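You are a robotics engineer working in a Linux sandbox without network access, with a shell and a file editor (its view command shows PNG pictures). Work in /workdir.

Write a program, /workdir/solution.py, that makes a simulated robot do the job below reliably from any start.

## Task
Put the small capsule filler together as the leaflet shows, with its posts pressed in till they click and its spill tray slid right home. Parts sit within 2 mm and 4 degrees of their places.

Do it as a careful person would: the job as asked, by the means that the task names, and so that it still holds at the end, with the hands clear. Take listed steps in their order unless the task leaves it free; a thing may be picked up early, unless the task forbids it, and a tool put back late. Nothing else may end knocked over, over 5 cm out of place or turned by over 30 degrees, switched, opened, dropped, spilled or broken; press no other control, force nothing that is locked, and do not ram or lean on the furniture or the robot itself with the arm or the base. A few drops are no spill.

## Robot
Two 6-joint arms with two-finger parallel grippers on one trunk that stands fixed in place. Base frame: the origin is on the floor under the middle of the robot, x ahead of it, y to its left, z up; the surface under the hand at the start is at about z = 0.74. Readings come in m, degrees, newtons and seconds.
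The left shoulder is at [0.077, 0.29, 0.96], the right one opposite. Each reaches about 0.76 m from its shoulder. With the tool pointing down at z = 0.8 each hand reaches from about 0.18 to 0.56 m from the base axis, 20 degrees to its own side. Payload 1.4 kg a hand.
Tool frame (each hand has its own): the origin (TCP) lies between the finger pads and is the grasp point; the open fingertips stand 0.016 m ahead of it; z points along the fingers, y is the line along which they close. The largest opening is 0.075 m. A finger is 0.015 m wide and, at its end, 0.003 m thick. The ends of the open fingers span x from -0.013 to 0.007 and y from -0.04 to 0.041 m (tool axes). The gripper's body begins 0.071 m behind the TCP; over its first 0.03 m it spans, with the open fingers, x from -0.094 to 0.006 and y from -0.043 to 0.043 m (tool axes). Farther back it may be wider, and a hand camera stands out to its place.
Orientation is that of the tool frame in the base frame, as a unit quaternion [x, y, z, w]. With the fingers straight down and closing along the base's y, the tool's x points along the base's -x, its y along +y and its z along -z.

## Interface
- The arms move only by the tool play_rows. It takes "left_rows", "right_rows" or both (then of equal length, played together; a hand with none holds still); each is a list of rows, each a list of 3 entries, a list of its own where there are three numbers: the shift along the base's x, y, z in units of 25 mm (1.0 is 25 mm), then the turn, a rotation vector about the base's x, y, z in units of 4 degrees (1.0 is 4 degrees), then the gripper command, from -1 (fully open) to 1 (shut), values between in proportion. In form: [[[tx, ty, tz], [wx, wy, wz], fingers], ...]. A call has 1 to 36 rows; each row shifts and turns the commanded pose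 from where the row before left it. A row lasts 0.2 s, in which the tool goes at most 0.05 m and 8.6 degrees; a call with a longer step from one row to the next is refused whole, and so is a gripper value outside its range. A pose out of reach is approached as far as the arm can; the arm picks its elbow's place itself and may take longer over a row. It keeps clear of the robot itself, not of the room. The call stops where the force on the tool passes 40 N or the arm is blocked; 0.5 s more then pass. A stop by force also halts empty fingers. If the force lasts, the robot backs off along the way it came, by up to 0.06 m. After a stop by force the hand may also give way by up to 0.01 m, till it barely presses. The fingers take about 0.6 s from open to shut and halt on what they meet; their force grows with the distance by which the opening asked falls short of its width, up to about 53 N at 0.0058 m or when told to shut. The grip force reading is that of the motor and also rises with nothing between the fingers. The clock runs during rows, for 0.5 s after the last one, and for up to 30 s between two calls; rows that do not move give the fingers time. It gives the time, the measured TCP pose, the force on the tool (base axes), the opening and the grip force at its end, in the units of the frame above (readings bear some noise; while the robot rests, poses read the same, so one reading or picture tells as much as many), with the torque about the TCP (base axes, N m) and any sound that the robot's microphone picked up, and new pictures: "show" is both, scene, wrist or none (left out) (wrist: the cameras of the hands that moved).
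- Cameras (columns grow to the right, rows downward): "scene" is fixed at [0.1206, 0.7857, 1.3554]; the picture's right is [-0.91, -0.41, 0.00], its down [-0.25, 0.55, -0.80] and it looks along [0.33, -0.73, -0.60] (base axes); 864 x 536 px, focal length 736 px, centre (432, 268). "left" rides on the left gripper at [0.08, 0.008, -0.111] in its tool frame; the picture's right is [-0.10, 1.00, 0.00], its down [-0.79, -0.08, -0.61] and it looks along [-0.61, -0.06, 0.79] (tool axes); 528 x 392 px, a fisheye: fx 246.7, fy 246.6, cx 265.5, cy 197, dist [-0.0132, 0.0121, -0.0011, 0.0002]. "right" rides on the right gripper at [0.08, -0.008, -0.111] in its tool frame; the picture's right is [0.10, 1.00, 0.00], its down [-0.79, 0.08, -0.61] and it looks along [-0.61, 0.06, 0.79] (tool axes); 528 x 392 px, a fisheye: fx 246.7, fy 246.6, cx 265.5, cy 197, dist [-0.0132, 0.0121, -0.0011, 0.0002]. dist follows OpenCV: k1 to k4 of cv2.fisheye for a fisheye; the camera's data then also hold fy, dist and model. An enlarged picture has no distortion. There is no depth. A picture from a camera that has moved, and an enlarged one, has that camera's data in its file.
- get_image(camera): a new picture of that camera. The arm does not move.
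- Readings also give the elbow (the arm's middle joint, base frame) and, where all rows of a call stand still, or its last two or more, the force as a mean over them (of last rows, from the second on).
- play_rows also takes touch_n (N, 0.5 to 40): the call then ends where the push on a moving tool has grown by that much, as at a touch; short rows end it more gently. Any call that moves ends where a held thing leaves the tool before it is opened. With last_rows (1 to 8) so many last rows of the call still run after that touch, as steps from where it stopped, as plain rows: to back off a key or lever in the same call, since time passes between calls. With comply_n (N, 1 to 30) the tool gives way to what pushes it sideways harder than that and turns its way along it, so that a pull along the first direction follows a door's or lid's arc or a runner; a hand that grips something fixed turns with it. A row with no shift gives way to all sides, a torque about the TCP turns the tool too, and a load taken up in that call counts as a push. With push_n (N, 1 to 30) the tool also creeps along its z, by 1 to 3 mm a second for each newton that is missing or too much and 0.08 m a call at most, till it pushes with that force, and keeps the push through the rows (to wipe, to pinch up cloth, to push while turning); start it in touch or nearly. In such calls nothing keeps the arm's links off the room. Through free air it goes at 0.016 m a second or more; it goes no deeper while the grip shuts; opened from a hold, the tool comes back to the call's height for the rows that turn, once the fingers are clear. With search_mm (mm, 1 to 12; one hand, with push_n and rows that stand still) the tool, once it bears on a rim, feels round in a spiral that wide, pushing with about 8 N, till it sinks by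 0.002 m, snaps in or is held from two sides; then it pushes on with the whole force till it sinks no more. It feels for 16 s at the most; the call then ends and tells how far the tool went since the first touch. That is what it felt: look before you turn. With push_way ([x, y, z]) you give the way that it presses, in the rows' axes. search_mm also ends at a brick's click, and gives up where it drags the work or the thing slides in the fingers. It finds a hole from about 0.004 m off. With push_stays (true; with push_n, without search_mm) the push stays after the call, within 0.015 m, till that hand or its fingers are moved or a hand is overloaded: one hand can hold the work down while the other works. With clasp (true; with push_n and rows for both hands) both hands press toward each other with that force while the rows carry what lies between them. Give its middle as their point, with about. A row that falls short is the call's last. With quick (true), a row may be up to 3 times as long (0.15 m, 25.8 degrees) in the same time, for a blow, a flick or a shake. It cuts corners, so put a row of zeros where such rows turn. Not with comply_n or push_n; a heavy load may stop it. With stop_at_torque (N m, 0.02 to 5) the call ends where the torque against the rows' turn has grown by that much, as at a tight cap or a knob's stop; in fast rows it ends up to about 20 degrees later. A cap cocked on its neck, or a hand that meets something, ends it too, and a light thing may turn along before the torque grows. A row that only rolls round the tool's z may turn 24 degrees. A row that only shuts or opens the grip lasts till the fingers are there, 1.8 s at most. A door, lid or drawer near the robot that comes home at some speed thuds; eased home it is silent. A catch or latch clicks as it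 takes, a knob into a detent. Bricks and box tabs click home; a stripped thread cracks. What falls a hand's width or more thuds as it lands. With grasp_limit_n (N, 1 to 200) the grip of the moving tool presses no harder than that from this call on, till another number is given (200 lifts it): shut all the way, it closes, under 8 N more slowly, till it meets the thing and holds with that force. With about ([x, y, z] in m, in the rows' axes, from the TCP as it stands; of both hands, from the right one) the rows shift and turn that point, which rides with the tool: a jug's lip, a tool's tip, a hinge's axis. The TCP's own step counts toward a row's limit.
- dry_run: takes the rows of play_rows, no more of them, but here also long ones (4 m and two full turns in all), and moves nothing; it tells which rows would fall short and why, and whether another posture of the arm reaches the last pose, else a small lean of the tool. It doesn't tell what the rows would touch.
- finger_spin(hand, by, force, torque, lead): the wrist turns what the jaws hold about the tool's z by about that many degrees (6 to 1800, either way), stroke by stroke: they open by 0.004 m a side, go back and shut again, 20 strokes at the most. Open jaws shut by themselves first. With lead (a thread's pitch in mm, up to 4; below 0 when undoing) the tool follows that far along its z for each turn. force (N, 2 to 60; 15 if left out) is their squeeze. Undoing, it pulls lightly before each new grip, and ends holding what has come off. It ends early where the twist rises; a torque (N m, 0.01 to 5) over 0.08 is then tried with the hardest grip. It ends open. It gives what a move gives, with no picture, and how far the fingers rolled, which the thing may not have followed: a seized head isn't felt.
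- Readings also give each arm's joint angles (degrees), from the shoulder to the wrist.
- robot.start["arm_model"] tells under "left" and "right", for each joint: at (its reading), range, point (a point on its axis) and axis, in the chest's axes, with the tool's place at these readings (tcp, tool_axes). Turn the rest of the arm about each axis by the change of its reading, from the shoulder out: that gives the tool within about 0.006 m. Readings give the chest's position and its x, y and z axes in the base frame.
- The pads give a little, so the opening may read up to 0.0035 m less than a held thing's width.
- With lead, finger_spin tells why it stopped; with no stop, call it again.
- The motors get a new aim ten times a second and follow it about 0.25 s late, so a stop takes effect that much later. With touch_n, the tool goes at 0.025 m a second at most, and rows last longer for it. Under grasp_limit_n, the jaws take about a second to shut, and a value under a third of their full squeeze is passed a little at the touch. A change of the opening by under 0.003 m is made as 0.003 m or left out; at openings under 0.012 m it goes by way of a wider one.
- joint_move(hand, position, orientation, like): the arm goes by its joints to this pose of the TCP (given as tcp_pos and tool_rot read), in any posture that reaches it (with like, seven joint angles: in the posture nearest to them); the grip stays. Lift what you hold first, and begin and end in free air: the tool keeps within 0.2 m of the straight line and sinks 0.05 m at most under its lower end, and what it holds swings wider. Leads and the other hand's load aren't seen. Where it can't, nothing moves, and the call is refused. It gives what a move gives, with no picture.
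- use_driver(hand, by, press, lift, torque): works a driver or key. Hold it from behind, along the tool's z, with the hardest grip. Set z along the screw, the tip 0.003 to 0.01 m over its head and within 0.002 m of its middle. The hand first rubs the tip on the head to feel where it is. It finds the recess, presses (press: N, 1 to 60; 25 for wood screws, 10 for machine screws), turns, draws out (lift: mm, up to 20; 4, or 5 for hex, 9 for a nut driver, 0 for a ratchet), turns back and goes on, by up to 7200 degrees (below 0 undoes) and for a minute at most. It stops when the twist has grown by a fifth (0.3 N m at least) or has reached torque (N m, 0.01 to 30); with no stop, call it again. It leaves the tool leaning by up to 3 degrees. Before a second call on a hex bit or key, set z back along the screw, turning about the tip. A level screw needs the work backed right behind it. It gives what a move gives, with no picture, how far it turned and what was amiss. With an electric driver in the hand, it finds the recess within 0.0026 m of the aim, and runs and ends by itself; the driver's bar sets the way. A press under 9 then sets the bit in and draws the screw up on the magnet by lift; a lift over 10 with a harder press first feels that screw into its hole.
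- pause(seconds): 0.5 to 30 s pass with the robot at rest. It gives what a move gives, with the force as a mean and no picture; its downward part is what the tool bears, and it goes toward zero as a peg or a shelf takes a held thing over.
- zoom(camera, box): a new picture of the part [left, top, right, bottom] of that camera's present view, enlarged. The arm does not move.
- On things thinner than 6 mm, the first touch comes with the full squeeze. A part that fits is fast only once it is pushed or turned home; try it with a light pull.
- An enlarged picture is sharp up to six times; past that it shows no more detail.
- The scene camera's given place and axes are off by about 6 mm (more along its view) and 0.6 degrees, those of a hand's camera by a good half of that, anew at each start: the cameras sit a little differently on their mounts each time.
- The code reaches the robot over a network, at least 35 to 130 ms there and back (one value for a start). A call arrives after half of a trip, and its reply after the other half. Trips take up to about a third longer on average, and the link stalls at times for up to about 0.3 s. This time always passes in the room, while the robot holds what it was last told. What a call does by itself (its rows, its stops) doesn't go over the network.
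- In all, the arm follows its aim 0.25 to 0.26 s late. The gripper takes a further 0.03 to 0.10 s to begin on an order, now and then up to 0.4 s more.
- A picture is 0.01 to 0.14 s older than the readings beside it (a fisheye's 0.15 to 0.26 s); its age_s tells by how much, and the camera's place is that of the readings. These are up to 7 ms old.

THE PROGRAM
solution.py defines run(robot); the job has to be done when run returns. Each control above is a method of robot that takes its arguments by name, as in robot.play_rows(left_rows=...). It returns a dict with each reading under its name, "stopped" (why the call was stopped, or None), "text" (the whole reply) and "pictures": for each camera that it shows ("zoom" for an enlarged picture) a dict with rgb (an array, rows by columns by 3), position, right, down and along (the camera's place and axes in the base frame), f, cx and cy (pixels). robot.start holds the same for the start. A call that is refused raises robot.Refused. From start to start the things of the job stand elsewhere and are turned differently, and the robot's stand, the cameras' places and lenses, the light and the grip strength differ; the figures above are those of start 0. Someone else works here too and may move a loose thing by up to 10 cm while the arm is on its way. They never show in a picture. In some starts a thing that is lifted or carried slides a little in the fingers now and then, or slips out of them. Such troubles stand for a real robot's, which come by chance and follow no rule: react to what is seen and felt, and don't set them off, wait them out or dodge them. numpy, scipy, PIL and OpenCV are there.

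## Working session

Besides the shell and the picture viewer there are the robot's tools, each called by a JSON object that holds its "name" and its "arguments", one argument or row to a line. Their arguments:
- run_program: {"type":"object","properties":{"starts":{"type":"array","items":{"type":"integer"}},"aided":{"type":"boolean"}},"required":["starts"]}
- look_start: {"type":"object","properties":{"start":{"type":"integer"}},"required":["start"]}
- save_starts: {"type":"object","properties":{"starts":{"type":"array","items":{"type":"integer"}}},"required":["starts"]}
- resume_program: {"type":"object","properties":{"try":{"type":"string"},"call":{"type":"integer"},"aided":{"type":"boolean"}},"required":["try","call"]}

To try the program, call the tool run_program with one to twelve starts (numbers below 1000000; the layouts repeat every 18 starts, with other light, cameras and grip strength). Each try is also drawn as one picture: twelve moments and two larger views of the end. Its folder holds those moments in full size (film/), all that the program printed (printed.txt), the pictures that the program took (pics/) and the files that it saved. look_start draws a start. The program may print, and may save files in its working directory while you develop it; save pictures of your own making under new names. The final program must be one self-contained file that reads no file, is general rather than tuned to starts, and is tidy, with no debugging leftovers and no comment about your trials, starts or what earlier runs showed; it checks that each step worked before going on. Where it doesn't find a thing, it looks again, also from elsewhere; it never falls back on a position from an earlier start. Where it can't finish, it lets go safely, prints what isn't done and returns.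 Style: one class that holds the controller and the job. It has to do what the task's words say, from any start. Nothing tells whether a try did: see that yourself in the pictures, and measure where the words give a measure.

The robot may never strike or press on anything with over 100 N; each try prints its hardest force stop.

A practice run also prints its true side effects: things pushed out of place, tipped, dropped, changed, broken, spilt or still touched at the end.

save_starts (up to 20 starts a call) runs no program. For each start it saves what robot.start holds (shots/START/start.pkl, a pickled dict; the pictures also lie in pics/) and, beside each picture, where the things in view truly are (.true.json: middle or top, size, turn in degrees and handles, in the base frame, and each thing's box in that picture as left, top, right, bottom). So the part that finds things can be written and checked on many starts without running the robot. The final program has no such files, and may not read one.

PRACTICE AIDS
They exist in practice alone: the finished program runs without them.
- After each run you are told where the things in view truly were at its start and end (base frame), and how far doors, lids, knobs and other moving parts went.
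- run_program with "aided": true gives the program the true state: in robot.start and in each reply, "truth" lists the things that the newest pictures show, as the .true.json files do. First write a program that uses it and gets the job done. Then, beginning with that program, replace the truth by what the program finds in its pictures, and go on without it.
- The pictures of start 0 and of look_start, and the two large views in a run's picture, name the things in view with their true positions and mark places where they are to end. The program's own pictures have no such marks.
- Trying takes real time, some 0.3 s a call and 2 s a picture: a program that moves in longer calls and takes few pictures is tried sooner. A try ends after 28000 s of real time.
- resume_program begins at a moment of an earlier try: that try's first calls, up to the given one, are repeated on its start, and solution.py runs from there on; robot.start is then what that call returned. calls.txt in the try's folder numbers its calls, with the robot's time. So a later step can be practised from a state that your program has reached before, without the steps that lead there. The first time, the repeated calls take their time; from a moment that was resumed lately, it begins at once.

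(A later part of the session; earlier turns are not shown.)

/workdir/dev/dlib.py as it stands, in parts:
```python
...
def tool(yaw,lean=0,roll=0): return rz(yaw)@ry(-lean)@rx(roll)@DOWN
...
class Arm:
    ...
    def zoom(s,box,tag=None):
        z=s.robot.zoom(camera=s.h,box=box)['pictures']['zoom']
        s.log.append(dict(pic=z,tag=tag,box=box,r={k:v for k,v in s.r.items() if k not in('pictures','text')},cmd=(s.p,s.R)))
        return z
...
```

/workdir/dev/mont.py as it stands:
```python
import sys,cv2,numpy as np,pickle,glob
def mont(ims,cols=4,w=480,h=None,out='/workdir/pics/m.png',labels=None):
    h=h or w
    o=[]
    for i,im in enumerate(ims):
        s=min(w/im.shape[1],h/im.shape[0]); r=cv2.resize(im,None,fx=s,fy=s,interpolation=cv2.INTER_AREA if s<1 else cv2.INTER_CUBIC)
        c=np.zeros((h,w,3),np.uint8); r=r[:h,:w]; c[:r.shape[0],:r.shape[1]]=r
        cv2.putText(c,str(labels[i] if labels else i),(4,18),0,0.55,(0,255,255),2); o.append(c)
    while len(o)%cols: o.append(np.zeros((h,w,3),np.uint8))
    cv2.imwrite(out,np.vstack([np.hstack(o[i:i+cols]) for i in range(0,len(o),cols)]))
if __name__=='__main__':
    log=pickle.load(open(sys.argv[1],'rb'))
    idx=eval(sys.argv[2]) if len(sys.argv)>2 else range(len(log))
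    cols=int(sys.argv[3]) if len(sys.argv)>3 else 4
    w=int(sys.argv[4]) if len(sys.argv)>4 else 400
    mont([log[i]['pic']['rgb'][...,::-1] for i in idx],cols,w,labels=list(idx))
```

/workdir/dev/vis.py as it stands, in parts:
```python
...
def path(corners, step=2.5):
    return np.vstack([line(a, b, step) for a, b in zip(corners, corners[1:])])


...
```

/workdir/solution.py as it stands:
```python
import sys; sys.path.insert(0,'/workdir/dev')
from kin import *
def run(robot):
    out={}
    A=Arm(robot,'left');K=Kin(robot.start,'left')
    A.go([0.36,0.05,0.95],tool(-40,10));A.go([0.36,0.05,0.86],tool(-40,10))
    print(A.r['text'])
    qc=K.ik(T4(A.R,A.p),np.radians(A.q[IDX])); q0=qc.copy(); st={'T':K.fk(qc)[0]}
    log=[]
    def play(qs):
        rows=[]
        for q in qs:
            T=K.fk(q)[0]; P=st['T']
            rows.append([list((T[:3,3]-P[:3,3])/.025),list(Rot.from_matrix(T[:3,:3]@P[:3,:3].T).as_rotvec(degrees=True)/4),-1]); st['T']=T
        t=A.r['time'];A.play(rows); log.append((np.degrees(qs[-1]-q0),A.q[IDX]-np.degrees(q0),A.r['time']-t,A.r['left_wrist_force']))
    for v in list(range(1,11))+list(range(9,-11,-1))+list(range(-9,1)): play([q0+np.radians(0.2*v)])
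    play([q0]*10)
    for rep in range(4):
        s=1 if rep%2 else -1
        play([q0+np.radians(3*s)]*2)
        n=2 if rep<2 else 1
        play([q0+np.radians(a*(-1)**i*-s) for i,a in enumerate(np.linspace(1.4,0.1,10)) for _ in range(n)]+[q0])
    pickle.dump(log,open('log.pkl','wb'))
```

{"name": "run_program", "arguments": {
  "starts": [0,1,2,3]
}}

```text
start 0: the program crashed; ended at 38 s after 44 calls; force stops 0; side effects: none; picture: runs/009_start0/film.png
truly, at the start (base frame, m): filler base middle [0.363, 0.0, 0.751], turned 171.0 degrees; spill tray middle [0.31, 0.252, 0.753], turned -77.0 degrees; spacer middle [0.505, 0.239, 0.753], turned -165.0 degrees; spacer middle [0.457, 0.407, 0.753], turned -67.0 degrees; spacer middle [0.362, 0.369, 0.753], turned 67.0 degrees; spacer middle [0.352, 0.151, 0.753], turned -156.0 degrees; narrow body plate middle [0.366, -0.209, 0.748], turned -93.0 degrees; narrow middle plate middle [0.448, -0.214, 0.748], turned -93.0 degrees; narrow capping plate middle [0.285, -0.205, 0.75], turned -93.0 degrees; narrow tamper middle [0.359, -0.333, 0.761], turned -3.0 degrees; guide post middle [0.436, 0.367, 0.777], turned -77.0 degrees; guide post middle [0.448, 0.313, 0.777], turned -77.0 degrees; guide post middle [0.461, 0.258, 0.777], turned -77.0 degrees; guide post middle [0.473, 0.203, 0.777], turned -77.0 degrees; post tray middle [0.372, 0.266, 0.747], turned -77.0 degrees; plate tray middle [0.364, -0.245, 0.744], turned -93.0 degrees
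truly, at the end (base frame, m): filler base middle [0.363, 0.0, 0.751], turned 171.0 degrees; spill tray middle [0.31, 0.252, 0.753], turned -77.0 degrees; spacer middle [0.505, 0.239, 0.753], turned -165.0 degrees; spacer middle [0.457, 0.407, 0.753], turned -67.0 degrees; spacer middle [0.362, 0.369, 0.753], turned 67.0 degrees; spacer middle [0.352, 0.151, 0.753], turned -156.0 degrees; narrow body plate middle [0.366, -0.209, 0.748], turned -93.0 degrees; narrow middle plate middle [0.448, -0.214, 0.748], turned -93.0 degrees; narrow capping plate middle [0.285, -0.205, 0.75], turned -93.0 degrees; narrow tamper middle [0.359, -0.333, 0.761], turned -3.0 degrees; guide post middle [0.436, 0.367, 0.777], turned -77.0 degrees; guide post middle [0.448, 0.313, 0.777], turned -77.0 degrees; guide post middle [0.461, 0.258, 0.777], turned -77.0 degrees; guide post middle [0.473, 0.203, 0.777], turned -77.0 degrees; post tray middle [0.372, 0.266, 0.747], turned -77.0 degrees; plate tray middle [0.364, -0.245, 0.744], turned -93.0 degrees
time: 2.6
left_tcp_pos: [0.3575, 0.0563, 0.947]
left_tool_rot: [0.302, 0.95, -0.028, 0.08]
left_wrist_force: [-0.6, 0.8, 1.9]
left_wrist_torque: [-0.01, 0.02, 0.07]
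left_finger_gap: 0.075
left_gripper_force: 0.0
left_joint angles: [39.1, 25.8, 0.0, 79.4, 65.1, 90.4, 3.8]
left_elbow: [0.1649, 0.2151, 1.1979]
left hand out of reach, approached as far as the arm can: row 1 (row 1: the arm would meet the other arm; short by 0.019 m and 0.0 degrees)
right_tcp_pos: [0.2622, -0.0782, 0.9941]
right_tool_rot: [-0.003, 1.0, 0.0, 0.003]
right_wrist_force: [0.6, 0.5, 1.0]
right_wrist_torque: [-0.02, 0.0, 0.0]
right_finger_gap: 0.075
right_gripper_force: 0.1
right_joint angles: [42.2, 12.8, 0.0, 87.0, 79.9, 90.3, 41.9]
right_elbow: [0.118, -0.247, 1.2171]
left joints allow a turn about the tool's z of: [0.0, -120.0]
chest position: [-0.0, -0.0, 0.96]
chest axes: [[1.0, 0.0, 0.0], [0.0, 1.0, 0.0], [0.0, 0.0, 1.0]]
Traceback (most recent call last):
  File "solution.py", line 20, in run
    play([q0+np.radians(3*s)]*2)
    ~~~~^^^^^^^^^^^^^^^^^^^^^^^^
  File "solution.py", line 15, in play
    t=A.r['time'];A.play(rows); log.append((np.degrees(qs[-1]-q0),A.q[IDX]-np.degrees(q0),A.r['time']-t,A.r['left_wrist_force']))
                  ~~~~~~^^^^^^
  File "/workdir/dev/dlib.py", line 31, in play
    s.r=s.robot.play_rows(**{s.h+'_rows':rows},**k)
        ~~~~~~~~~~~~~~~~~^^^^^^^^^^^^^^^^^^^^^^^^^^
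Refused: row 1 steps farther than a row can; nothing moved

start 1: the program crashed; ended at 40 s after 44 calls; force stops 0; side effects: none; picture: runs/009_start1/film.png
truly, at the start (base frame, m): filler base middle [0.441, -0.068, 0.751], turned 99.0 degrees; spill tray middle [0.383, 0.217, 0.753], turned -81.0 degrees; spacer middle [0.494, 0.196, 0.753], turned -67.0 degrees; spacer middle [0.529, 0.352, 0.753], turned -164.0 degrees; spacer middle [0.468, 0.141, 0.753], turned -61.0 degrees; spacer middle [0.343, 0.122, 0.753], turned -113.0 degrees; narrow body plate middle [0.454, -0.298, 0.748], turned -82.0 degrees; narrow middle plate middle [0.535, -0.286, 0.748], turned -82.0 degrees; narrow capping plate middle [0.373, -0.31, 0.75], turned -82.0 degrees; narrow tamper middle [0.375, -0.461, 0.761], turned 6.0 degrees; guide post middle [0.516, 0.323, 0.777], turned -81.0 degrees; guide post middle [0.525, 0.268, 0.777], turned -81.0 degrees; guide post middle [0.533, 0.212, 0.777], turned -81.0 degrees; guide post middle [0.542, 0.157, 0.777], turned -81.0 degrees; plate tray middle [0.459, -0.333, 0.744], turned -82.0 degrees; post tray middle [0.445, 0.227, 0.747], turned -81.0 degrees
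truly, at the end (base frame, m): filler base middle [0.441, -0.068, 0.751], turned 99.0 degrees; spill tray middle [0.383, 0.217, 0.753], turned -81.0 degrees; spacer middle [0.494, 0.196, 0.753], turned -67.0 degrees; spacer middle [0.529, 0.352, 0.753], turned -164.0 degrees; spacer middle [0.468, 0.141, 0.753], turned -61.0 degrees; spacer middle [0.343, 0.122, 0.753], turned -113.0 degrees; narrow body plate middle [0.454, -0.298, 0.748], turned -82.0 degrees; narrow middle plate middle [0.535, -0.286, 0.748], turned -82.0 degrees; narrow capping plate middle [0.373, -0.31, 0.75], turned -82.0 degrees; narrow tamper middle [0.375, -0.461, 0.761], turned 6.0 degrees; guide post middle [0.516, 0.323, 0.777], turned -81.0 degrees; guide post middle [0.525, 0.268, 0.777], turned -81.0 degrees; guide post middle [0.533, 0.212, 0.777], turned -81.0 degrees; guide post middle [0.542, 0.157, 0.777], turned -81.0 degrees; post tray middle [0.445, 0.227, 0.747], turned -81.0 degrees; plate tray middle [0.459, -0.333, 0.744], turned -82.0 degrees
time: 5.0
left_tcp_pos: [0.3607, 0.0483, 0.8661]
left_tool_rot: [0.34, 0.936, -0.035, 0.088]
left_wrist_force: [-0.3, 0.3, 2.0]
left_wrist_torque: [-0.02, 0.06, -0.01]
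left_finger_gap: 0.0749
left_gripper_force: 0.1
left_joint angles: [39.8, 29.7, 0.0, 92.2, 47.3, 89.7, -0.2]
left_elbow: [0.176, 0.2029, 1.1889]
right_tcp_pos: [0.3352, -0.2081, 0.9619]
right_tool_rot: [-0.001, 1.0, 0.004, 0.003]
right_wrist_force: [-0.1, -0.6, 0.5]
right_wrist_torque: [-0.01, 0.05, 0.03]
right_finger_gap: 0.0749
right_gripper_force: 0.1
right_joint angles: [15.8, 12.9, 0.0, 94.4, 72.4, 89.6, 15.8]
right_elbow: [0.136, -0.2791, 1.217]
left joints allow a turn about the tool's z of: [120.0, -120.0]
chest position: [-0.0, -0.0, 0.96]
chest axes: [[1.0, 0.0, 0.0], [0.0, 1.0, 0.0], [0.0, 0.0, 1.0]]
Traceback (most recent call last):
  File "solution.py", line 20, in run
    play([q0+np.radians(3*s)]*2)
    ~~~~^^^^^^^^^^^^^^^^^^^^^^^^
  File "solution.py", line 15, in play
    t=A.r['time'];A.play(rows); log.append((np.degrees(qs[-1]-q0),A.q[IDX]-np.degrees(q0),A.r['time']-t,A.r['left_wrist_force']))
                  ~~~~~~^^^^^^
  File "/workdir/dev/dlib.py", line 31, in play
    s.r=s.robot.play_rows(**{s.h+'_rows':rows},**k)
        ~~~~~~~~~~~~~~~~~^^^^^^^^^^^^^^^^^^^^^^^^^^
Refused: row 1 steps farther than a row can; nothing moved

start 2: the program crashed; ended at 40 s after 44 calls; force stops 0; side effects: none; picture: runs/009_start2/film.png
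truly, at the start (base frame, m): filler base middle [0.401, 0.092, 0.751], turned -139.0 degrees; spill tray middle [0.28, 0.333, 0.753], turned -85.0 degrees; spacer middle [0.296, 0.458, 0.753], turned 110.0 degrees; spacer middle [0.358, 0.286, 0.753], turned 12.0 degrees; spacer middle [0.478, 0.259, 0.753], turned 32.0 degrees; spacer middle [0.262, 0.41, 0.753], turned 160.0 degrees; narrow body plate middle [0.345, -0.213, 0.748], turned -91.0 degrees; narrow middle plate middle [0.427, -0.215, 0.748], turned -91.0 degrees; narrow capping plate middle [0.263, -0.211, 0.75], turned -91.0 degrees; narrow tamper middle [0.421, -0.359, 0.761], turned -94.0 degrees; guide post middle [0.421, 0.429, 0.777], turned -85.0 degrees; guide post middle [0.425, 0.373, 0.777], turned -85.0 degrees; guide post middle [0.43, 0.317, 0.777], turned -85.0 degrees; guide post middle [0.435, 0.261, 0.777], turned -85.0 degrees; plate tray middle [0.344, -0.249, 0.744], turned -91.0 degrees; post tray middle [0.343, 0.338, 0.747], turned -85.0 degrees
truly, at the end (base frame, m): filler base middle [0.401, 0.092, 0.751], turned -139.0 degrees; spill tray middle [0.28, 0.333, 0.753], turned -85.0 degrees; spacer middle [0.296, 0.458, 0.753], turned 110.0 degrees; spacer middle [0.358, 0.286, 0.753], turned 12.0 degrees; spacer middle [0.478, 0.259, 0.753], turned 32.0 degrees; spacer middle [0.262, 0.41, 0.753], turned 160.0 degrees; narrow body plate middle [0.345, -0.213, 0.748], turned -91.0 degrees; narrow middle plate middle [0.427, -0.215, 0.748], turned -91.0 degrees; narrow capping plate middle [0.263, -0.211, 0.75], turned -91.0 degrees; narrow tamper middle [0.421, -0.359, 0.761], turned -94.0 degrees; guide post middle [0.421, 0.429, 0.777], turned -85.0 degrees; guide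 post middle [0.425, 0.373, 0.777], turned -85.0 degrees; guide post middle [0.43, 0.317, 0.777], turned -85.0 degrees; guide post middle [0.435, 0.261, 0.777], turned -85.0 degrees; plate tray middle [0.344, -0.249, 0.744], turned -91.0 degrees; filler leaflet middle [0.67, -0.035, 0.873], turned -84.0 degrees
time: 5.2
left_tcp_pos: [0.3613, 0.0485, 0.8691]
left_tool_rot: [0.339, 0.936, -0.036, 0.088]
left_wrist_force: [1.6, -0.2, 0.9]
left_wrist_torque: [0.03, 0.07, 0.0]
left_finger_gap: 0.0749
left_gripper_force: 0.0
left_joint angles: [39.7, 29.5, 0.0, 92.0, 47.6, 89.6, -0.1]
left_elbow: [0.1751, 0.2042, 1.1902]
right_tcp_pos: [0.306, -0.1333, 0.9621]
right_tool_rot: [-0.003, 1.0, 0.002, 0.003]
right_wrist_force: [0.7, -0.5, 0.0]
right_wrist_torque: [-0.02, -0.03, 0.01]
right_finger_gap: 0.0749
right_gripper_force: 0.0
right_joint angles: [29.9, 13.4, 0.0, 93.6, 72.6, 89.9, 29.7]
right_elbow: [0.13, -0.2588, 1.2171]
left joints allow a turn about the tool's z of: [120.0, -120.0]
chest position: [-0.0002, -0.0001, 0.9599]
chest axes: [[1.0, 0.0, 0.0], [0.0, 1.0, 0.0], [0.0, 0.0, 1.0]]
Traceback (most recent call last):
  File "solution.py", line 20, in run
    play([q0+np.radians(3*s)]*2)
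    ~~~~^^^^^^^^^^^^^^^^^^^^^^^^
  File "solution.py", line 15, in play
    t=A.r['time'];A.play(rows); log.append((np.degrees(qs[-1]-q0),A.q[IDX]-np.degrees(q0),A.r['time']-t,A.r['left_wrist_force']))
                  ~~~~~~^^^^^^
  File "/workdir/dev/dlib.py", line 31, in play
    s.r=s.robot.play_rows(**{s.h+'_rows':rows},**k)
        ~~~~~~~~~~~~~~~~~^^^^^^^^^^^^^^^^^^^^^^^^^^
Refused: row 1 steps farther than a row can; nothing moved

start 3: the program crashed; ended at 39 s after 44 calls; force stops 0; side effects: none; picture: runs/009_start3/film.png
truly, at the start (base frame, m): filler base middle [0.451, 0.101, 0.751], turned -52.0 degrees; spill tray middle [0.294, 0.444, 0.753], turned 111.0 degrees; spacer middle [0.286, 0.274, 0.753], turned 97.0 degrees; spacer middle [0.411, 0.507, 0.753], turned -163.0 degrees; spacer middle [0.323, 0.332, 0.753], turned -151.0 degrees; spacer middle [0.445, 0.275, 0.753], turned -111.0 degrees; narrow body plate middle [0.389, -0.136, 0.748], turned -85.0 degrees; narrow middle plate middle [0.47, -0.129, 0.748], turned -85.0 degrees; narrow capping plate middle [0.307, -0.143, 0.75], turned -85.0 degrees; narrow tamper middle [0.392, -0.314, 0.759], turned -175.0 degrees; guide post middle [0.451, 0.475, 0.777], turned -87.0 degrees; guide post middle [0.454, 0.419, 0.777], turned -87.0 degrees; guide post middle [0.456, 0.363, 0.777], turned -87.0 degrees; guide post middle [0.458, 0.307, 0.777], turned -87.0 degrees; plate tray middle [0.392, -0.172, 0.744], turned -85.0 degrees; post tray middle [0.37, 0.387, 0.747], turned -87.0 degrees
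truly, at the end (base frame, m): filler base middle [0.451, 0.101, 0.751], turned -52.0 degrees; spill tray middle [0.294, 0.444, 0.753], turned 111.0 degrees; spacer middle [0.286, 0.274, 0.753], turned 97.0 degrees; spacer middle [0.411, 0.507, 0.753], turned -163.0 degrees; spacer middle [0.323, 0.332, 0.753], turned -151.0 degrees; spacer middle [0.445, 0.275, 0.753], turned -111.0 degrees; narrow body plate middle [0.389, -0.136, 0.748], turned -85.0 degrees; narrow middle plate middle [0.47, -0.129, 0.748], turned -85.0 degrees; narrow capping plate middle [0.307, -0.143, 0.75], turned -85.0 degrees; narrow tamper middle [0.392, -0.314, 0.759], turned -175.0 degrees; guide post middle [0.451, 0.475, 0.777], turned -87.0 degrees; guide post middle [0.454, 0.419, 0.777], turned -87.0 degrees; guide post middle [0.456, 0.363, 0.777], turned -87.0 degrees; guide post middle [0.458, 0.307, 0.777], turned -87.0 degrees; plate tray middle [0.392, -0.172, 0.744], turned -85.0 degrees; filler leaflet middle [0.7, 0.089, 0.873], turned -103.0 degrees
time: 2.7
left_tcp_pos: [0.3542, 0.0647, 0.9526]
left_tool_rot: [0.303, 0.949, -0.029, 0.082]
left_wrist_force: [0.3, -0.2, 0.9]
left_wrist_torque: [0.04, 0.0, 0.07]
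left_finger_gap: 0.0749
left_gripper_force: 0.0
left_joint angles: [38.4, 23.8, 0.0, 81.0, 65.3, 90.2, 2.9]
left_elbow: [0.1589, 0.2211, 1.2021]
left hand out of reach, approached as far as the arm can: row 1 (row 1: the arm would meet the other arm; short by 0.02 m and 0.0 degrees)
right_tcp_pos: [0.2663, -0.0618, 0.9619]
right_tool_rot: [-0.002, 1.0, -0.003, 0.004]
right_wrist_force: [-0.7, -0.1, 0.3]
right_wrist_torque: [-0.05, 0.02, -0.01]
right_finger_gap: 0.0749
right_gripper_force: 0.0
right_joint angles: [43.8, 16.1, 0.0, 90.2, 73.6, 90.4, 43.6]
right_elbow: [0.127, -0.2351, 1.2141]
left joints allow a turn about the tool's z of: [0.0, -120.0]
chest position: [-0.0002, -0.0, 0.9599]
chest axes: [[1.0, 0.0, 0.0], [0.0, 1.0, 0.0], [0.0, 0.0, 1.0]]
Traceback (most recent call last):
  File "solution.py", line 20, in run
    play([q0+np.radians(3*s)]*2)
    ~~~~^^^^^^^^^^^^^^^^^^^^^^^^
  File "solution.py", line 15, in play
    t=A.r['time'];A.play(rows); log.append((np.degrees(qs[-1]-q0),A.q[IDX]-np.degrees(q0),A.r['time']-t,A.r['left_wrist_force']))
                  ~~~~~~^^^^^^
  File "/workdir/dev/dlib.py", line 31, in play
    s.r=s.robot.play_rows(**{s.h+'_rows':rows},**k)
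        ~~~~~~~~~~~~~~~~~^^^^^^^^^^^^^^^^^^^^^^^^^^
Refused: row 1 steps farther than a row can; nothing moved
```

```bash
cd /workdir; python3 - <<'E'
s=open('solution.py').read()
s=s.replace("    A=Arm(robot,'left')","    Arm(robot,'right').go([0.32,-0.3,0.98],tool(0))\n    A=Arm(robot,'left')").replace("    print(A.r['text'])\n","").replace("play([q0+np.radians(3*s)]*2)","play([q0+np.radians(1.5*s),q0+np.radians(3*s),q0+np.radians(3*s)]);play([q0+np.radians(1.5*s),q0])").replace("1.4,0.1","1.1,0.1")
open('solution.py','w').write(s)
E
```

```text
(no output)
```

{"name": "run_program", "arguments": {
  "starts": [0,1,2],
  "aided": true
}}

```text
start 0: the program ran to its end; ended at 65 s after 56 calls; force stops 0; side effects: none; picture: runs/010_start0/film.png
truly, at the start (base frame, m): filler base middle [0.363, 0.0, 0.751], turned 171.0 degrees; spill tray middle [0.31, 0.252, 0.753], turned -77.0 degrees; spacer middle [0.505, 0.239, 0.753], turned -165.0 degrees; spacer middle [0.457, 0.407, 0.753], turned -67.0 degrees; spacer middle [0.362, 0.369, 0.753], turned 67.0 degrees; spacer middle [0.352, 0.151, 0.753], turned -156.0 degrees; narrow body plate middle [0.366, -0.209, 0.748], turned -93.0 degrees; narrow middle plate middle [0.448, -0.214, 0.748], turned -93.0 degrees; narrow capping plate middle [0.285, -0.205, 0.75], turned -93.0 degrees; narrow tamper middle [0.359, -0.333, 0.761], turned -3.0 degrees; guide post middle [0.436, 0.367, 0.777], turned -77.0 degrees; guide post middle [0.448, 0.313, 0.777], turned -77.0 degrees; guide post middle [0.461, 0.258, 0.777], turned -77.0 degrees; guide post middle [0.473, 0.203, 0.777], turned -77.0 degrees; post tray middle [0.372, 0.266, 0.747], turned -77.0 degrees; plate tray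 middle [0.364, -0.245, 0.744], turned -93.0 degrees
truly, at the end (base frame, m): filler base middle [0.363, 0.0, 0.751], turned 171.0 degrees; spill tray middle [0.31, 0.252, 0.753], turned -77.0 degrees; spacer middle [0.505, 0.239, 0.753], turned -165.0 degrees; spacer middle [0.457, 0.407, 0.753], turned -67.0 degrees; spacer middle [0.362, 0.369, 0.753], turned 67.0 degrees; spacer middle [0.352, 0.151, 0.753], turned -156.0 degrees; narrow body plate middle [0.366, -0.209, 0.748], turned -93.0 degrees; narrow middle plate middle [0.448, -0.214, 0.748], turned -93.0 degrees; narrow capping plate middle [0.285, -0.205, 0.75], turned -93.0 degrees; narrow tamper middle [0.359, -0.333, 0.761], turned -3.0 degrees; guide post middle [0.436, 0.367, 0.777], turned -77.0 degrees; guide post middle [0.448, 0.313, 0.777], turned -77.0 degrees; guide post middle [0.461, 0.258, 0.777], turned -77.0 degrees; guide post middle [0.473, 0.203, 0.777], turned -77.0 degrees; plate tray middle [0.364, -0.245, 0.744], turned -93.0 degrees; post tray middle [0.372, 0.266, 0.747], turned -77.0 degrees

start 1: the program ran to its end; ended at 66 s after 56 calls; force stops 0; side effects: none; picture: runs/010_start1/film.png
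truly, at the start (base frame, m): filler base middle [0.441, -0.068, 0.751], turned 99.0 degrees; spill tray middle [0.383, 0.217, 0.753], turned -81.0 degrees; spacer middle [0.494, 0.196, 0.753], turned -67.0 degrees; spacer middle [0.529, 0.352, 0.753], turned -164.0 degrees; spacer middle [0.468, 0.141, 0.753], turned -61.0 degrees; spacer middle [0.343, 0.122, 0.753], turned -113.0 degrees; narrow body plate middle [0.454, -0.298, 0.748], turned -82.0 degrees; narrow middle plate middle [0.535, -0.286, 0.748], turned -82.0 degrees; narrow capping plate middle [0.373, -0.31, 0.75], turned -82.0 degrees; narrow tamper middle [0.375, -0.461, 0.761], turned 6.0 degrees; guide post middle [0.516, 0.323, 0.777], turned -81.0 degrees; guide post middle [0.525, 0.268, 0.777], turned -81.0 degrees; guide post middle [0.533, 0.212, 0.777], turned -81.0 degrees; guide post middle [0.542, 0.157, 0.777], turned -81.0 degrees; plate tray middle [0.459, -0.333, 0.744], turned -82.0 degrees; post tray middle [0.445, 0.227, 0.747], turned -81.0 degrees
truly, at the end (base frame, m): filler base middle [0.441, -0.068, 0.751], turned 99.0 degrees; spill tray middle [0.383, 0.217, 0.753], turned -81.0 degrees; spacer middle [0.494, 0.196, 0.753], turned -67.0 degrees; spacer middle [0.529, 0.352, 0.753], turned -164.0 degrees; spacer middle [0.468, 0.141, 0.753], turned -61.0 degrees; spacer middle [0.343, 0.122, 0.753], turned -113.0 degrees; narrow body plate middle [0.454, -0.298, 0.748], turned -82.0 degrees; narrow middle plate middle [0.535, -0.286, 0.748], turned -82.0 degrees; narrow capping plate middle [0.373, -0.31, 0.75], turned -82.0 degrees; narrow tamper middle [0.375, -0.461, 0.761], turned 6.0 degrees; guide post middle [0.516, 0.323, 0.777], turned -81.0 degrees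; guide post middle [0.525, 0.268, 0.777], turned -81.0 degrees; guide post middle [0.533, 0.212, 0.777], turned -81.0 degrees; guide post middle [0.542, 0.157, 0.777], turned -81.0 degrees; post tray middle [0.445, 0.227, 0.747], turned -81.0 degrees; plate tray middle [0.459, -0.333, 0.744], turned -82.0 degrees

start 2: the program ran to its end; ended at 66 s after 56 calls; force stops 0; side effects: none; picture: runs/010_start2/film.png
truly, at the start (base frame, m): filler base middle [0.401, 0.092, 0.751], turned -139.0 degrees; spill tray middle [0.28, 0.333, 0.753], turned -85.0 degrees; spacer middle [0.296, 0.458, 0.753], turned 110.0 degrees; spacer middle [0.358, 0.286, 0.753], turned 12.0 degrees; spacer middle [0.478, 0.259, 0.753], turned 32.0 degrees; spacer middle [0.262, 0.41, 0.753], turned 160.0 degrees; narrow body plate middle [0.345, -0.213, 0.748], turned -91.0 degrees; narrow middle plate middle [0.427, -0.215, 0.748], turned -91.0 degrees; narrow capping plate middle [0.263, -0.211, 0.75], turned -91.0 degrees; narrow tamper middle [0.421, -0.359, 0.761], turned -94.0 degrees; guide post middle [0.421, 0.429, 0.777], turned -85.0 degrees; guide post middle [0.425, 0.373, 0.777], turned -85.0 degrees; guide post middle [0.43, 0.317, 0.777], turned -85.0 degrees; guide post middle [0.435, 0.261, 0.777], turned -85.0 degrees; plate tray middle [0.344, -0.249, 0.744], turned -91.0 degrees; post tray middle [0.343, 0.338, 0.747], turned -85.0 degrees
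truly, at the end (base frame, m): filler base middle [0.401, 0.092, 0.751], turned -139.0 degrees; spill tray middle [0.28, 0.333, 0.753], turned -85.0 degrees; spacer middle [0.296, 0.458, 0.753], turned 110.0 degrees; spacer middle [0.358, 0.286, 0.753], turned 12.0 degrees; spacer middle [0.478, 0.259, 0.753], turned 32.0 degrees; spacer middle [0.262, 0.41, 0.753], turned 160.0 degrees; narrow body plate middle [0.345, -0.213, 0.748], turned -91.0 degrees; narrow middle plate middle [0.427, -0.215, 0.748], turned -91.0 degrees; narrow capping plate middle [0.263, -0.211, 0.75], turned -91.0 degrees; narrow tamper middle [0.421, -0.359, 0.761], turned -94.0 degrees; guide post middle [0.421, 0.429, 0.777], turned -85.0 degrees; guide post middle [0.425, 0.373, 0.777], turned -85.0 degrees; guide post middle [0.43, 0.317, 0.777], turned -85.0 degrees; guide post middle [0.435, 0.261, 0.777], turned -85.0 degrees; plate tray middle [0.344, -0.249, 0.744], turned -91.0 degrees; filler leaflet middle [0.67, -0.035, 0.873], turned -84.0 degrees
```

```bash
cd /workdir; python3 - <<'E'
import pickle,numpy as np,glob
np.set_printoptions(precision=1,suppress=True,linewidth=220,sign=' ')
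L=[pickle.load(open(f,'rb')) for f in sorted(glob.glob('runs/010_*/log.pkl'))]
for rows in zip(*L):
    print('%5.1f'%rows[0][0][0],' '.join(str(r[0]-r[1]) for r in rows),'%.1f'%rows[0][2])
E
```

```text
  0.2 [ 0.5  0.7  0.5 -0.3 -0.   0. ] [ 0.2  0.6  0.2 -0.   0.4  0.2] [ 0.1  0.5  0.4 -0.2  0.3  0.1] 0.8
  0.4 [ 0.6  0.7  0.   0.1  0.1  0.2] [ 0.3  0.8 -0.1  0.2  0.5  0.4] [ 0.3  0.7  0.6 -0.1  0.5  0.3] 0.8
  0.6 [ 0.6  0.8 -0.1  0.3  0.3  0.3] [ 0.3  0.6  0.1  0.3  0.7  0.5] [ 0.2  0.8  0.4  0.   0.4  0.4] 0.9
  0.8 [ 0.3  0.7  0.1  0.3  0.1  0.3] [ 0.1  0.6  0.2  0.4  0.3  0.1] [-0.   1.   0.3  0.1  0.2  0.1] 0.8
  1.0 [ 0.4  0.7  0.2  0.5  0.3  0.5] [ 0.2  0.8 -0.1  0.6  0.5  0.3] [ 0.2  0.6  0.5 -0.2  0.4  0.3] 0.8
  1.2 [ 0.4  0.7  0.2  0.5  0.5  0.4] [ 0.   0.8  0.   0.7  0.2  0.3] [ 0.1  0.7  0.5  0.1  0.2  0.4] 0.8
  1.4 [ 0.5  0.4  0.4  0.2  0.6  0.6] [ 0.2  0.5  0.2  0.4  0.5  0.3] [ 0.3  0.6  0.7 -0.1  0.4  0.4] 0.8
  1.6 [ 0.4  0.6  0.4  0.4  0.5  0.7] [ 0.2  0.6 -0.1  0.6  0.7  0.4] [ 0.2  0.4  0.7  0.   0.2  0.4] 0.8
  1.8 [ 0.5  0.4  0.4 -0.1  0.5  0.5] [ 0.2  0.7  0.2  0.6  0.4  0.6] [ 0.2  0.6  0.3  0.1  0.5  0.5] 0.8
  2.0 [ 0.4  0.4  0.5  0.1  0.4  0.7] [ 0.1  0.6  0.1  0.5  0.2  0.3] [ 0.2  0.5  0.5  0.1  0.4  0.2] 0.8
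  1.8 [ 0.2  0.2  0.3 -0.1  0.3  0.3] [ 0.   0.4 -0.1  0.3  0.1  0.1] [-0.   0.3  0.3 -0.3  0.2 -0.1] 0.8
  1.6 [ 0.2 -0.   0.1 -0.3  0.1  0.1] [-0.1  0.2 -0.3  0.1 -0.1 -0.1] [-0.1  0.1  0.1 -0.5 -0.  -0.2] 0.7
  1.4 [ 0.  -0.3  0.  -0.5 -0.  -0.1] [-0.2 -0.  -0.5 -0.1 -0.3 -0.3] [-0.2 -0.1 -0.  -0.7 -0.1 -0.3] 0.8
  1.2 [-0.2 -0.4  0.  -0.5 -0.2 -0.3] [-0.3 -0.2 -0.5 -0.2 -0.4 -0.4] [-0.3 -0.3  0.1 -0.7 -0.3 -0.4] 0.9
  1.0 [-0.2 -0.6 -0.2 -0.4 -0.  -0.4] [-0.4 -0.3 -0.6 -0.2 -0.6 -0.6] [-0.2 -0.5 -0.1 -0.3 -0.2 -0.5] 0.7
  0.8 [-0.3 -0.8 -0.4 -0.3 -0.2 -0.2] [-0.4 -0.5 -0.5 -0.3 -0.7 -0.3] [-0.4 -0.7 -0.2 -0.3 -0.3 -0.3] 0.8
  0.6 [-0.4 -0.8 -0.6 -0.1 -0.3 -0.4] [-0.4 -0.7 -0.2 -0.3 -0.5 -0.5] [-0.2 -0.9 -0.  -0.5 -0.2 -0.4] 0.8
  0.4 [-0.3 -0.7 -0.6 -0.2 -0.4 -0.6] [-0.4 -0.9 -0.4 -0.4 -0.7 -0.3] [-0.3 -1.1 -0.2 -0.3 -0.4 -0.3] 0.8
  0.2 [-0.2 -0.7 -0.7 -0.2 -0.4 -0.3] [-0.4 -1.  -0.5 -0.3 -0.5 -0.5] [-0.2 -1.1 -0.3 -0.6 -0.1 -0.3] 0.9
  0.0 [-0.2 -0.9 -0.2 -0.3 -0.4 -0.5] [-0.5 -1.  -0.5 -0.5 -0.6 -0.3] [-0.2 -1.  -0.5 -0.3 -0.3 -0.4] 0.7
 -0.2 [-0.4 -1.  -0.3 -0.2 -0.4 -0.4] [-0.3 -0.7 -0.7 -0.  -0.4 -0.4] [-0.3 -0.9 -0.6 -0.4 -0.4 -0.3] 0.8
 -0.4 [-0.4 -1.  -0.5 -0.3 -0.5 -0.5] [-0.4 -0.7 -0.7 -0.1 -0.7 -0.6] [-0.3 -0.8 -0.7 -0.4 -0.3 -0.5] 0.8
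 -0.6 [-0.3 -0.7 -0.7 -0.  -0.3 -0.3] [-0.2 -0.9 -0.6 -0.2 -0.3 -0.2] [-0.3 -0.8 -0.7 -0.4 -0.3 -0.2] 0.8
 -0.8 [-0.2 -0.8 -0.8  0.1 -0.3 -0.5] [-0.4 -0.9 -0.5 -0.3 -0.5 -0.4] [-0.3 -0.8 -0.6 -0.4 -0.5 -0.3] 0.8
 -1.0 [-0.3 -0.9 -0.6 -0.1 -0.3 -0.3] [-0.4 -0.9 -0.6 -0.4 -0.6 -0.3] [-0.2 -0.8 -0.5 -0.5 -0.1 -0.5] 0.8
 -1.2 [-0.2 -1.  -0.6 -0.3 -0.3 -0.4] [-0.5 -0.8 -0.4 -0.4 -0.8 -0.5] [-0.3 -1.  -0.1 -0.6 -0.3 -0.4] 0.8
 -1.4 [-0.2 -0.8 -0.1 -0.2 -0.2 -0.3] [-0.3 -0.8 -0.6 -0.3 -0.3 -0.3] [-0.4 -0.9 -0.3 -0.8 -0.4 -0.6] 0.8
 -1.6 [-0.3 -1.  -0.2 -0.4 -0.4 -0.4] [-0.4 -0.9 -0.6 -0.4 -0.5 -0.5] [-0.3 -0.8 -0.5 -0.3 -0.5 -0.5] 0.8
 -1.8 [-0.3 -0.9 -0.2 -0.5 -0.2 -0.3] [-0.4 -0.9 -0.7 -0.2 -0.7 -0.6] [-0.4 -1.  -0.5 -0.5 -0.5 -0.2] 0.8
 -2.0 [-0.2 -1.1  0.  -0.7 -0.2 -0.4] [-0.4 -0.8 -0.5 -0.3 -0.7 -0.5] [-0.4 -0.8 -0.4 -0.3 -0.3 -0.4] 0.8
 -1.8 [ 0.  -0.8  0.2 -0.4 -0.1 -0.3] [-0.2 -0.6 -0.3  0.1 -0.4 -0.3] [-0.2 -0.6 -0.2 -0.2 -0.1 -0.2] 0.8
 -1.6 [ 0.2 -0.6  0.4 -0.2  0.1 -0.1] [-0.2 -0.4 -0.1  0.3 -0.3 -0.1] [-0.  -0.4 -0.1  0.   0.1 -0. ] 0.8
 -1.4 [ 0.2 -0.4  0.6 -0.   0.3  0.1] [-0.1 -0.2 -0.1  0.3 -0.1  0.1] [-0.  -0.1  0.1  0.1  0.2  0.2] 0.8
 -1.2 [ 0.3 -0.2  0.1  0.1  0.4  0.3] [ 0.1 -0.   0.   0.5  0.1  0.3] [ 0.1  0.   0.3  0.1  0.4  0.3] 0.9
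 -1.0 [ 0.4 -0.   0.3  0.1  0.6  0.5] [ 0.3  0.2  0.1  0.5  0.3  0.4] [ 0.1  0.2  0.5  0.2  0.5  0.1] 0.8
 -0.8 [ 0.3  0.2  0.4  0.3  0.5  0.2] [ 0.1  0.3 -0.2  0.6  0.2  0. ] [ 0.1  0.4  0.7  0.1  0.3  0.3] 0.8
 -0.6 [ 0.2  0.4  0.4  0.4  0.3  0.4] [ 0.   0.5 -0.1  0.7  0.2  0.2] [ 0.3  0.4  0.6 -0.2  0.5  0.4] 0.8
 -0.4 [ 0.4  0.6  0.4  0.3  0.5  0.4] [ 0.1  0.7  0.1  0.7  0.4  0.4] [ 0.2  0.6  0.5  0.1  0.3  0.5] 0.8
 -0.2 [ 0.4  0.3  0.5  0.1  0.5  0.5] [ 0.2  0.7 -0.1  0.7  0.5  0.3] [ 0.4  0.7  0.4  0.2  0.5  0.4] 0.8
  0.0 [ 0.4  0.5  0.2  0.3  0.4  0.3] [ 0.2  0.8  0.   0.8  0.6  0.3] [ 0.4  0.7  0.6  0.2  0.7  0.5] 0.9
  0.0 [ 0.3  0.5  0.2  0.3  0.4  0.2] [ 0.2  0.6  0.   0.6  0.6  0.2] [ 0.4  0.7  0.6  0.2  0.7  0.5] 2.6
 -3.0 [-0.2 -1.  -0.6 -0.4 -0.3 -0.2] [-0.3 -0.8 -0.6 -0.4 -0.6 -0.6] [-0.3 -0.9 -0.6 -0.8 -0.2 -0.1] 1.2
  0.0 [ 0.5  0.3  0.8  0.5  0.4  0.8] [ 0.1  0.9  0.1  0.9  0.3  0.4] [-0.   1.1  0.5  0.4  0.4  0.4] 1.0
  0.0 [-0.1 -0.4 -0.7  0.3 -0.   0.1] [-0.1 -0.2 -0.1  0.1 -0.1 -0.2] [-0.   0.  -0.3  0.1  0.1  0.2] 4.8
  3.0 [ 0.5  0.6  0.3  0.4  0.5  0.6] [ 0.   0.6 -0.1  0.5  0.3  0.2] [ 0.4  1.  -0.   0.7  0.7  0.6] 1.2
  0.0 [ 0.  -0.8 -0.5 -0.5 -0.  -0.2] [-0.4 -1.2 -0.6 -0.4 -0.6 -0.5] [-0.1 -0.8 -1.  -0.5 -0.2 -0.1] 1.1
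  0.0 [ 0.2 -0.1  0.1 -0.2 -0.   0.1] [-0.2 -0.  -0.1  0.1 -0.2 -0.1] [ 0.1  0.3 -0.4  0.1  0.2  0.1] 4.8
 -3.0 [-0.1 -1.1 -0.3 -0.8 -0.3 -0.1] [-0.4 -0.8 -0.7 -0.3 -0.4 -0.3] [-0.4 -1.2 -0.5 -0.5 -0.2 -0.5] 1.2
  0.0 [ 0.6  0.5  0.8 -0.1  0.4  0.6] [ 0.1  0.7  0.3  0.4  0.5  0.3] [ 0.2  0.7  1.   0.4  0.6  0.5] 1.2
  0.0 [ 0.2  0.1 -0.3  0.1  0.1  0.3] [-0.3 -0.1 -0.2  0.1 -0.2 -0.1] [-0.  -0.1 -0.2  0.   0.1 -0. ] 2.8
  3.0 [ 0.   0.6  0.3  0.4  0.5  0.3] [ 0.3  0.8  0.2  0.5  0.5  0.4] [ 0.3  0.5  0.4  0.4  0.6  0.5] 1.2
  0.0 [-0.4 -0.5 -1.4  0.1 -0.1 -0.6] [-0.4 -0.7 -0.9 -0.1 -0.5 -0.5] [-0.  -1.2 -0.4 -0.7 -0.1 -0.2] 1.0
  0.0 [-0.2 -0.  -0.4 -0.  -0.  -0.1] [-0.1 -0.2 -0.2  0.2 -0.1 -0.2] [-0.1  0.2 -0.2 -0.2 -0.   0.1] 2.8
```

```bash
cd /workdir; ls runs/006_start0 runs/006_start0/pics | head -40; cat dev/geo2.py; python3 - <<'E'
import pickle
for h in ('left','right'):
    try:
        L=pickle.load(open(f'runs/006_start0/{h}.pkl','rb')); print(h,len(L),[e['tag'] for e in L])
    except Exception as e: print(e)
E
```

```text
runs/006_start0:
calls.txt
film
film.png
left.pkl
pics
printed.txt
scene.pkl
solution.py

runs/006_start0/pics:
000_left.json
000_left.png
000_right.json
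000_right.png
000_scene.json
000_scene.png
003_zoom.json
003_zoom.png
006_zoom.json
006_zoom.png
008_zoom.json
008_zoom.png
010_zoom.json
010_zoom.png
013_zoom.json
013_zoom.png
015_zoom.json
015_zoom.png
018_zoom.json
018_zoom.png
020_zoom.json
020_zoom.png
023_zoom.json
023_zoom.png
025_zoom.json
025_zoom.png
028_zoom.json
028_zoom.png
import sys; sys.path.insert(0,'/workdir/dev')
from models import *
import pickle,time,inspect,glob
from mont import mont
np.set_printoptions(precision=2,suppress=True,linewidth=200)
parts={'filler base':(base_shape,(0,0,-.011),{},('px','rail','bev')),'spill tray':(spill_shape,(0,.013,-.009),{},('fx','kt')),
 'narrow body plate':(plate_shape,(0,0,-.0045),{},('px','top')),'narrow middle plate':(plate_shape,(0,0,-.0045),{},('px','top')),'narrow capping plate':(plate_shape,(0,0,-.006),{'top':12},('px','top')),
 'narrow tamper':(tamper_shape,(0,0,-.017),{},('hx','top')),'spacer':(spacer_shape,(0,0,-.009),{},('r','b'))}
name=sys.argv[1]; fn,off,par0,fixed=parts[name]
par={k:float(v.default) for k,v in inspect.signature(fn).parameters.items()}; par.update(par0)
if len(sys.argv)>2: par.update(eval(sys.argv[2]))
part=fn(**par); D=[]
for d in sorted(glob.glob('/workdir/runs/008_*')):
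    for h in ('left','right'):
        for e in pickle.load(open(f'{d}/{h}.pkl','rb')):
            t=e['tag']
            if isinstance(t,dict) and t['name']==name:
                v=make_view(e['pic']);F=flat_pose(*t['centre'],t['yaw']*DEG)@pose(off)
                fit=search(v,part,F,24,[-6,-4,-2,0,2,4,6],spread(20,10,4,4),blur=2,tries=5)
                fit=refine([v],part,fit.frame,spread(20,10,4,4),blur=1.5)
                print(d[-7:],round(fit.score,2),fit.count,difference(fit.frame,F)/[MM,MM,MM,DEG,DEG,DEG]); v.maps.clear()
                D.append([v,fit.frame,fit.score])
for d in sorted(glob.glob('/workdir/runs/005_*')):
    for e in pickle.load(open(f'{d}/scene.pkl','rb')):
        t=e['truth']
        if t['name']==name:
            v=make_view(e['pic']);F=flat_pose(*t['centre'],t['yaw']*DEG)@pose(off)
            fit=search(v,part,F,36,[-1,0,1],spread(20,20,1,2),blur=1.5); v.maps.clear(); print('scene',round(fit.score,2)); D.append([v,fit.frame,fit.score])
med=np.median([d[2] for d in D]); A=D; D=[d for d in D if d[2]>0.8*med]
keys=[k for k in par if k not in fixed]
for it,w in enumerate([0.6,0.6,0.4,0.4,0.3,0.3,0.2,0.2]):
    part=fn(**par); dE=[]
    for k in keys:
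        p2=fn(**{**par,k:par[k]+1e-5}); dE.append((p2.edges[:,:3]-part.edges[:,:3])/1e-5 if len(p2.edges)==len(part.edges) else 0*part.edges[:,:3])
    dE=np.array(dE); H=np.eye(len(keys))*4; g=np.zeros(len(keys))
    for d in D:
        v=d[0]; f=refine([v],part,d[1],spread(20,10,4,4),blur=0.6); d[1]=F=f.frame; d[2]=f.score
        ok=~hidden(part.edges[:,:3],carry(inverse(F),v.camera[:3,3]),part.solids,-0.15*MM)
        px,n,J=in_picture(v,F,part.edges); ok&=inside(v,px); px,n,J=px[ok],n[ok],J[ok]
        Jg=np.einsum('kni,ni->nk',dE[:,ok]@F[:3,:3].T,J[:,:3]); sig=max(.7,w*MM*np.median(np.linalg.norm(J[:,:3],axis=1)))
        pl,st=edge_peaks(v,px,n,int(3*sig+2)); b=st*np.exp(-.5*(pl/sig)**2); tot=b.sum(1); wt=tot/(tot+.15)/sig**2; r=(b*pl).sum(1)/(tot+1e-12)
        Hp=J.T@(J*wt[:,None])+np.linalg.inv(spread(20,10,2,4)); Hpg=J.T@(Jg*wt[:,None]); S=np.linalg.solve(Hp,Hpg).T
        H+=Jg.T@(Jg*wt[:,None])-S@Hpg; g+=Jg.T@(wt*r)-S@(J.T@(wt*r))
    x=np.linalg.solve(H,g)*1.5
    for k,dx in zip(keys,x): par[k]+=dx
print({k:round(float(v),2) for k,v in par.items()},np.mean([d[2] for d in D]))
part=fn(**par)
mont([draw(d[0],part,d[1]) for d in A[:12]],4,500,labels=[round(d[2],2) for d in A])
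left 5 ['fingers', 'fingers', 'fingers', 'fingers', 'fingers']
[Errno 2] No such file or directory: 'runs/006_start0/right.pkl'
```

```bash
cd /workdir; cat runs/006_start0/solution.py; python3 - <<'E'
import sys,glob,cv2,numpy as np
sys.path.insert(0,'dev')
from mont import mont
fs=sorted(glob.glob('runs/006_start0/pics/*zoom.png'))
ims=[cv2.imread(f) for f in fs]
ims=[(255*(i/255.)**0.55).astype(np.uint8) for i in ims]
mont(ims,4,490,380,labels=[f[-12:-9] for f in fs])
E
```

```text
import sys; sys.path.insert(0,'/workdir/dev')
from dlib import *
import time
def run(robot):
    L=Arm(robot,'left');R=Arm(robot,'right')
    R.go([0.28,-0.3,0.98],tool(0))
    for g in (-1,0,0.6,0.8,1):
        L.go(L.p,None,g,hold=6); print(g,L.r['left_finger_gap'],L.r['left_gripper_force'])
        L.zoom([130,110,400,330],'fingers')
    sc={k:v for k,v in robot.start['pictures']['scene'].items() if k!='rgb'}
    S=[]
    for yaw in (-25,65,20):
      for g in (-1,1):
        L.go([0.35,0.28,0.88],tool(yaw),g,hold=5)
        u=project(sc,L.pos+[0,0,0.05])[0]
        S.append(dict(pic=robot.zoom(camera='scene',box=[int(u[0]-190),int(u[1]-118),int(u[0]+190),int(u[1]+118)])['pictures']['zoom'],r=L.r))
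    pickle.dump(S,open('scene.pkl','wb'))
    L.go([0.41,0.075,0.85],tool(-30),1)
    L.go([0.41,0.075,0.762],None)
    for i in range(8):
        L.go(L.p+[0,-0.015,0],step=0.005,hold=0); print(L.pos,L.r['left_wrist_force'])
    L.go(L.p+[0,0.01,0.1])
    L.save()
```

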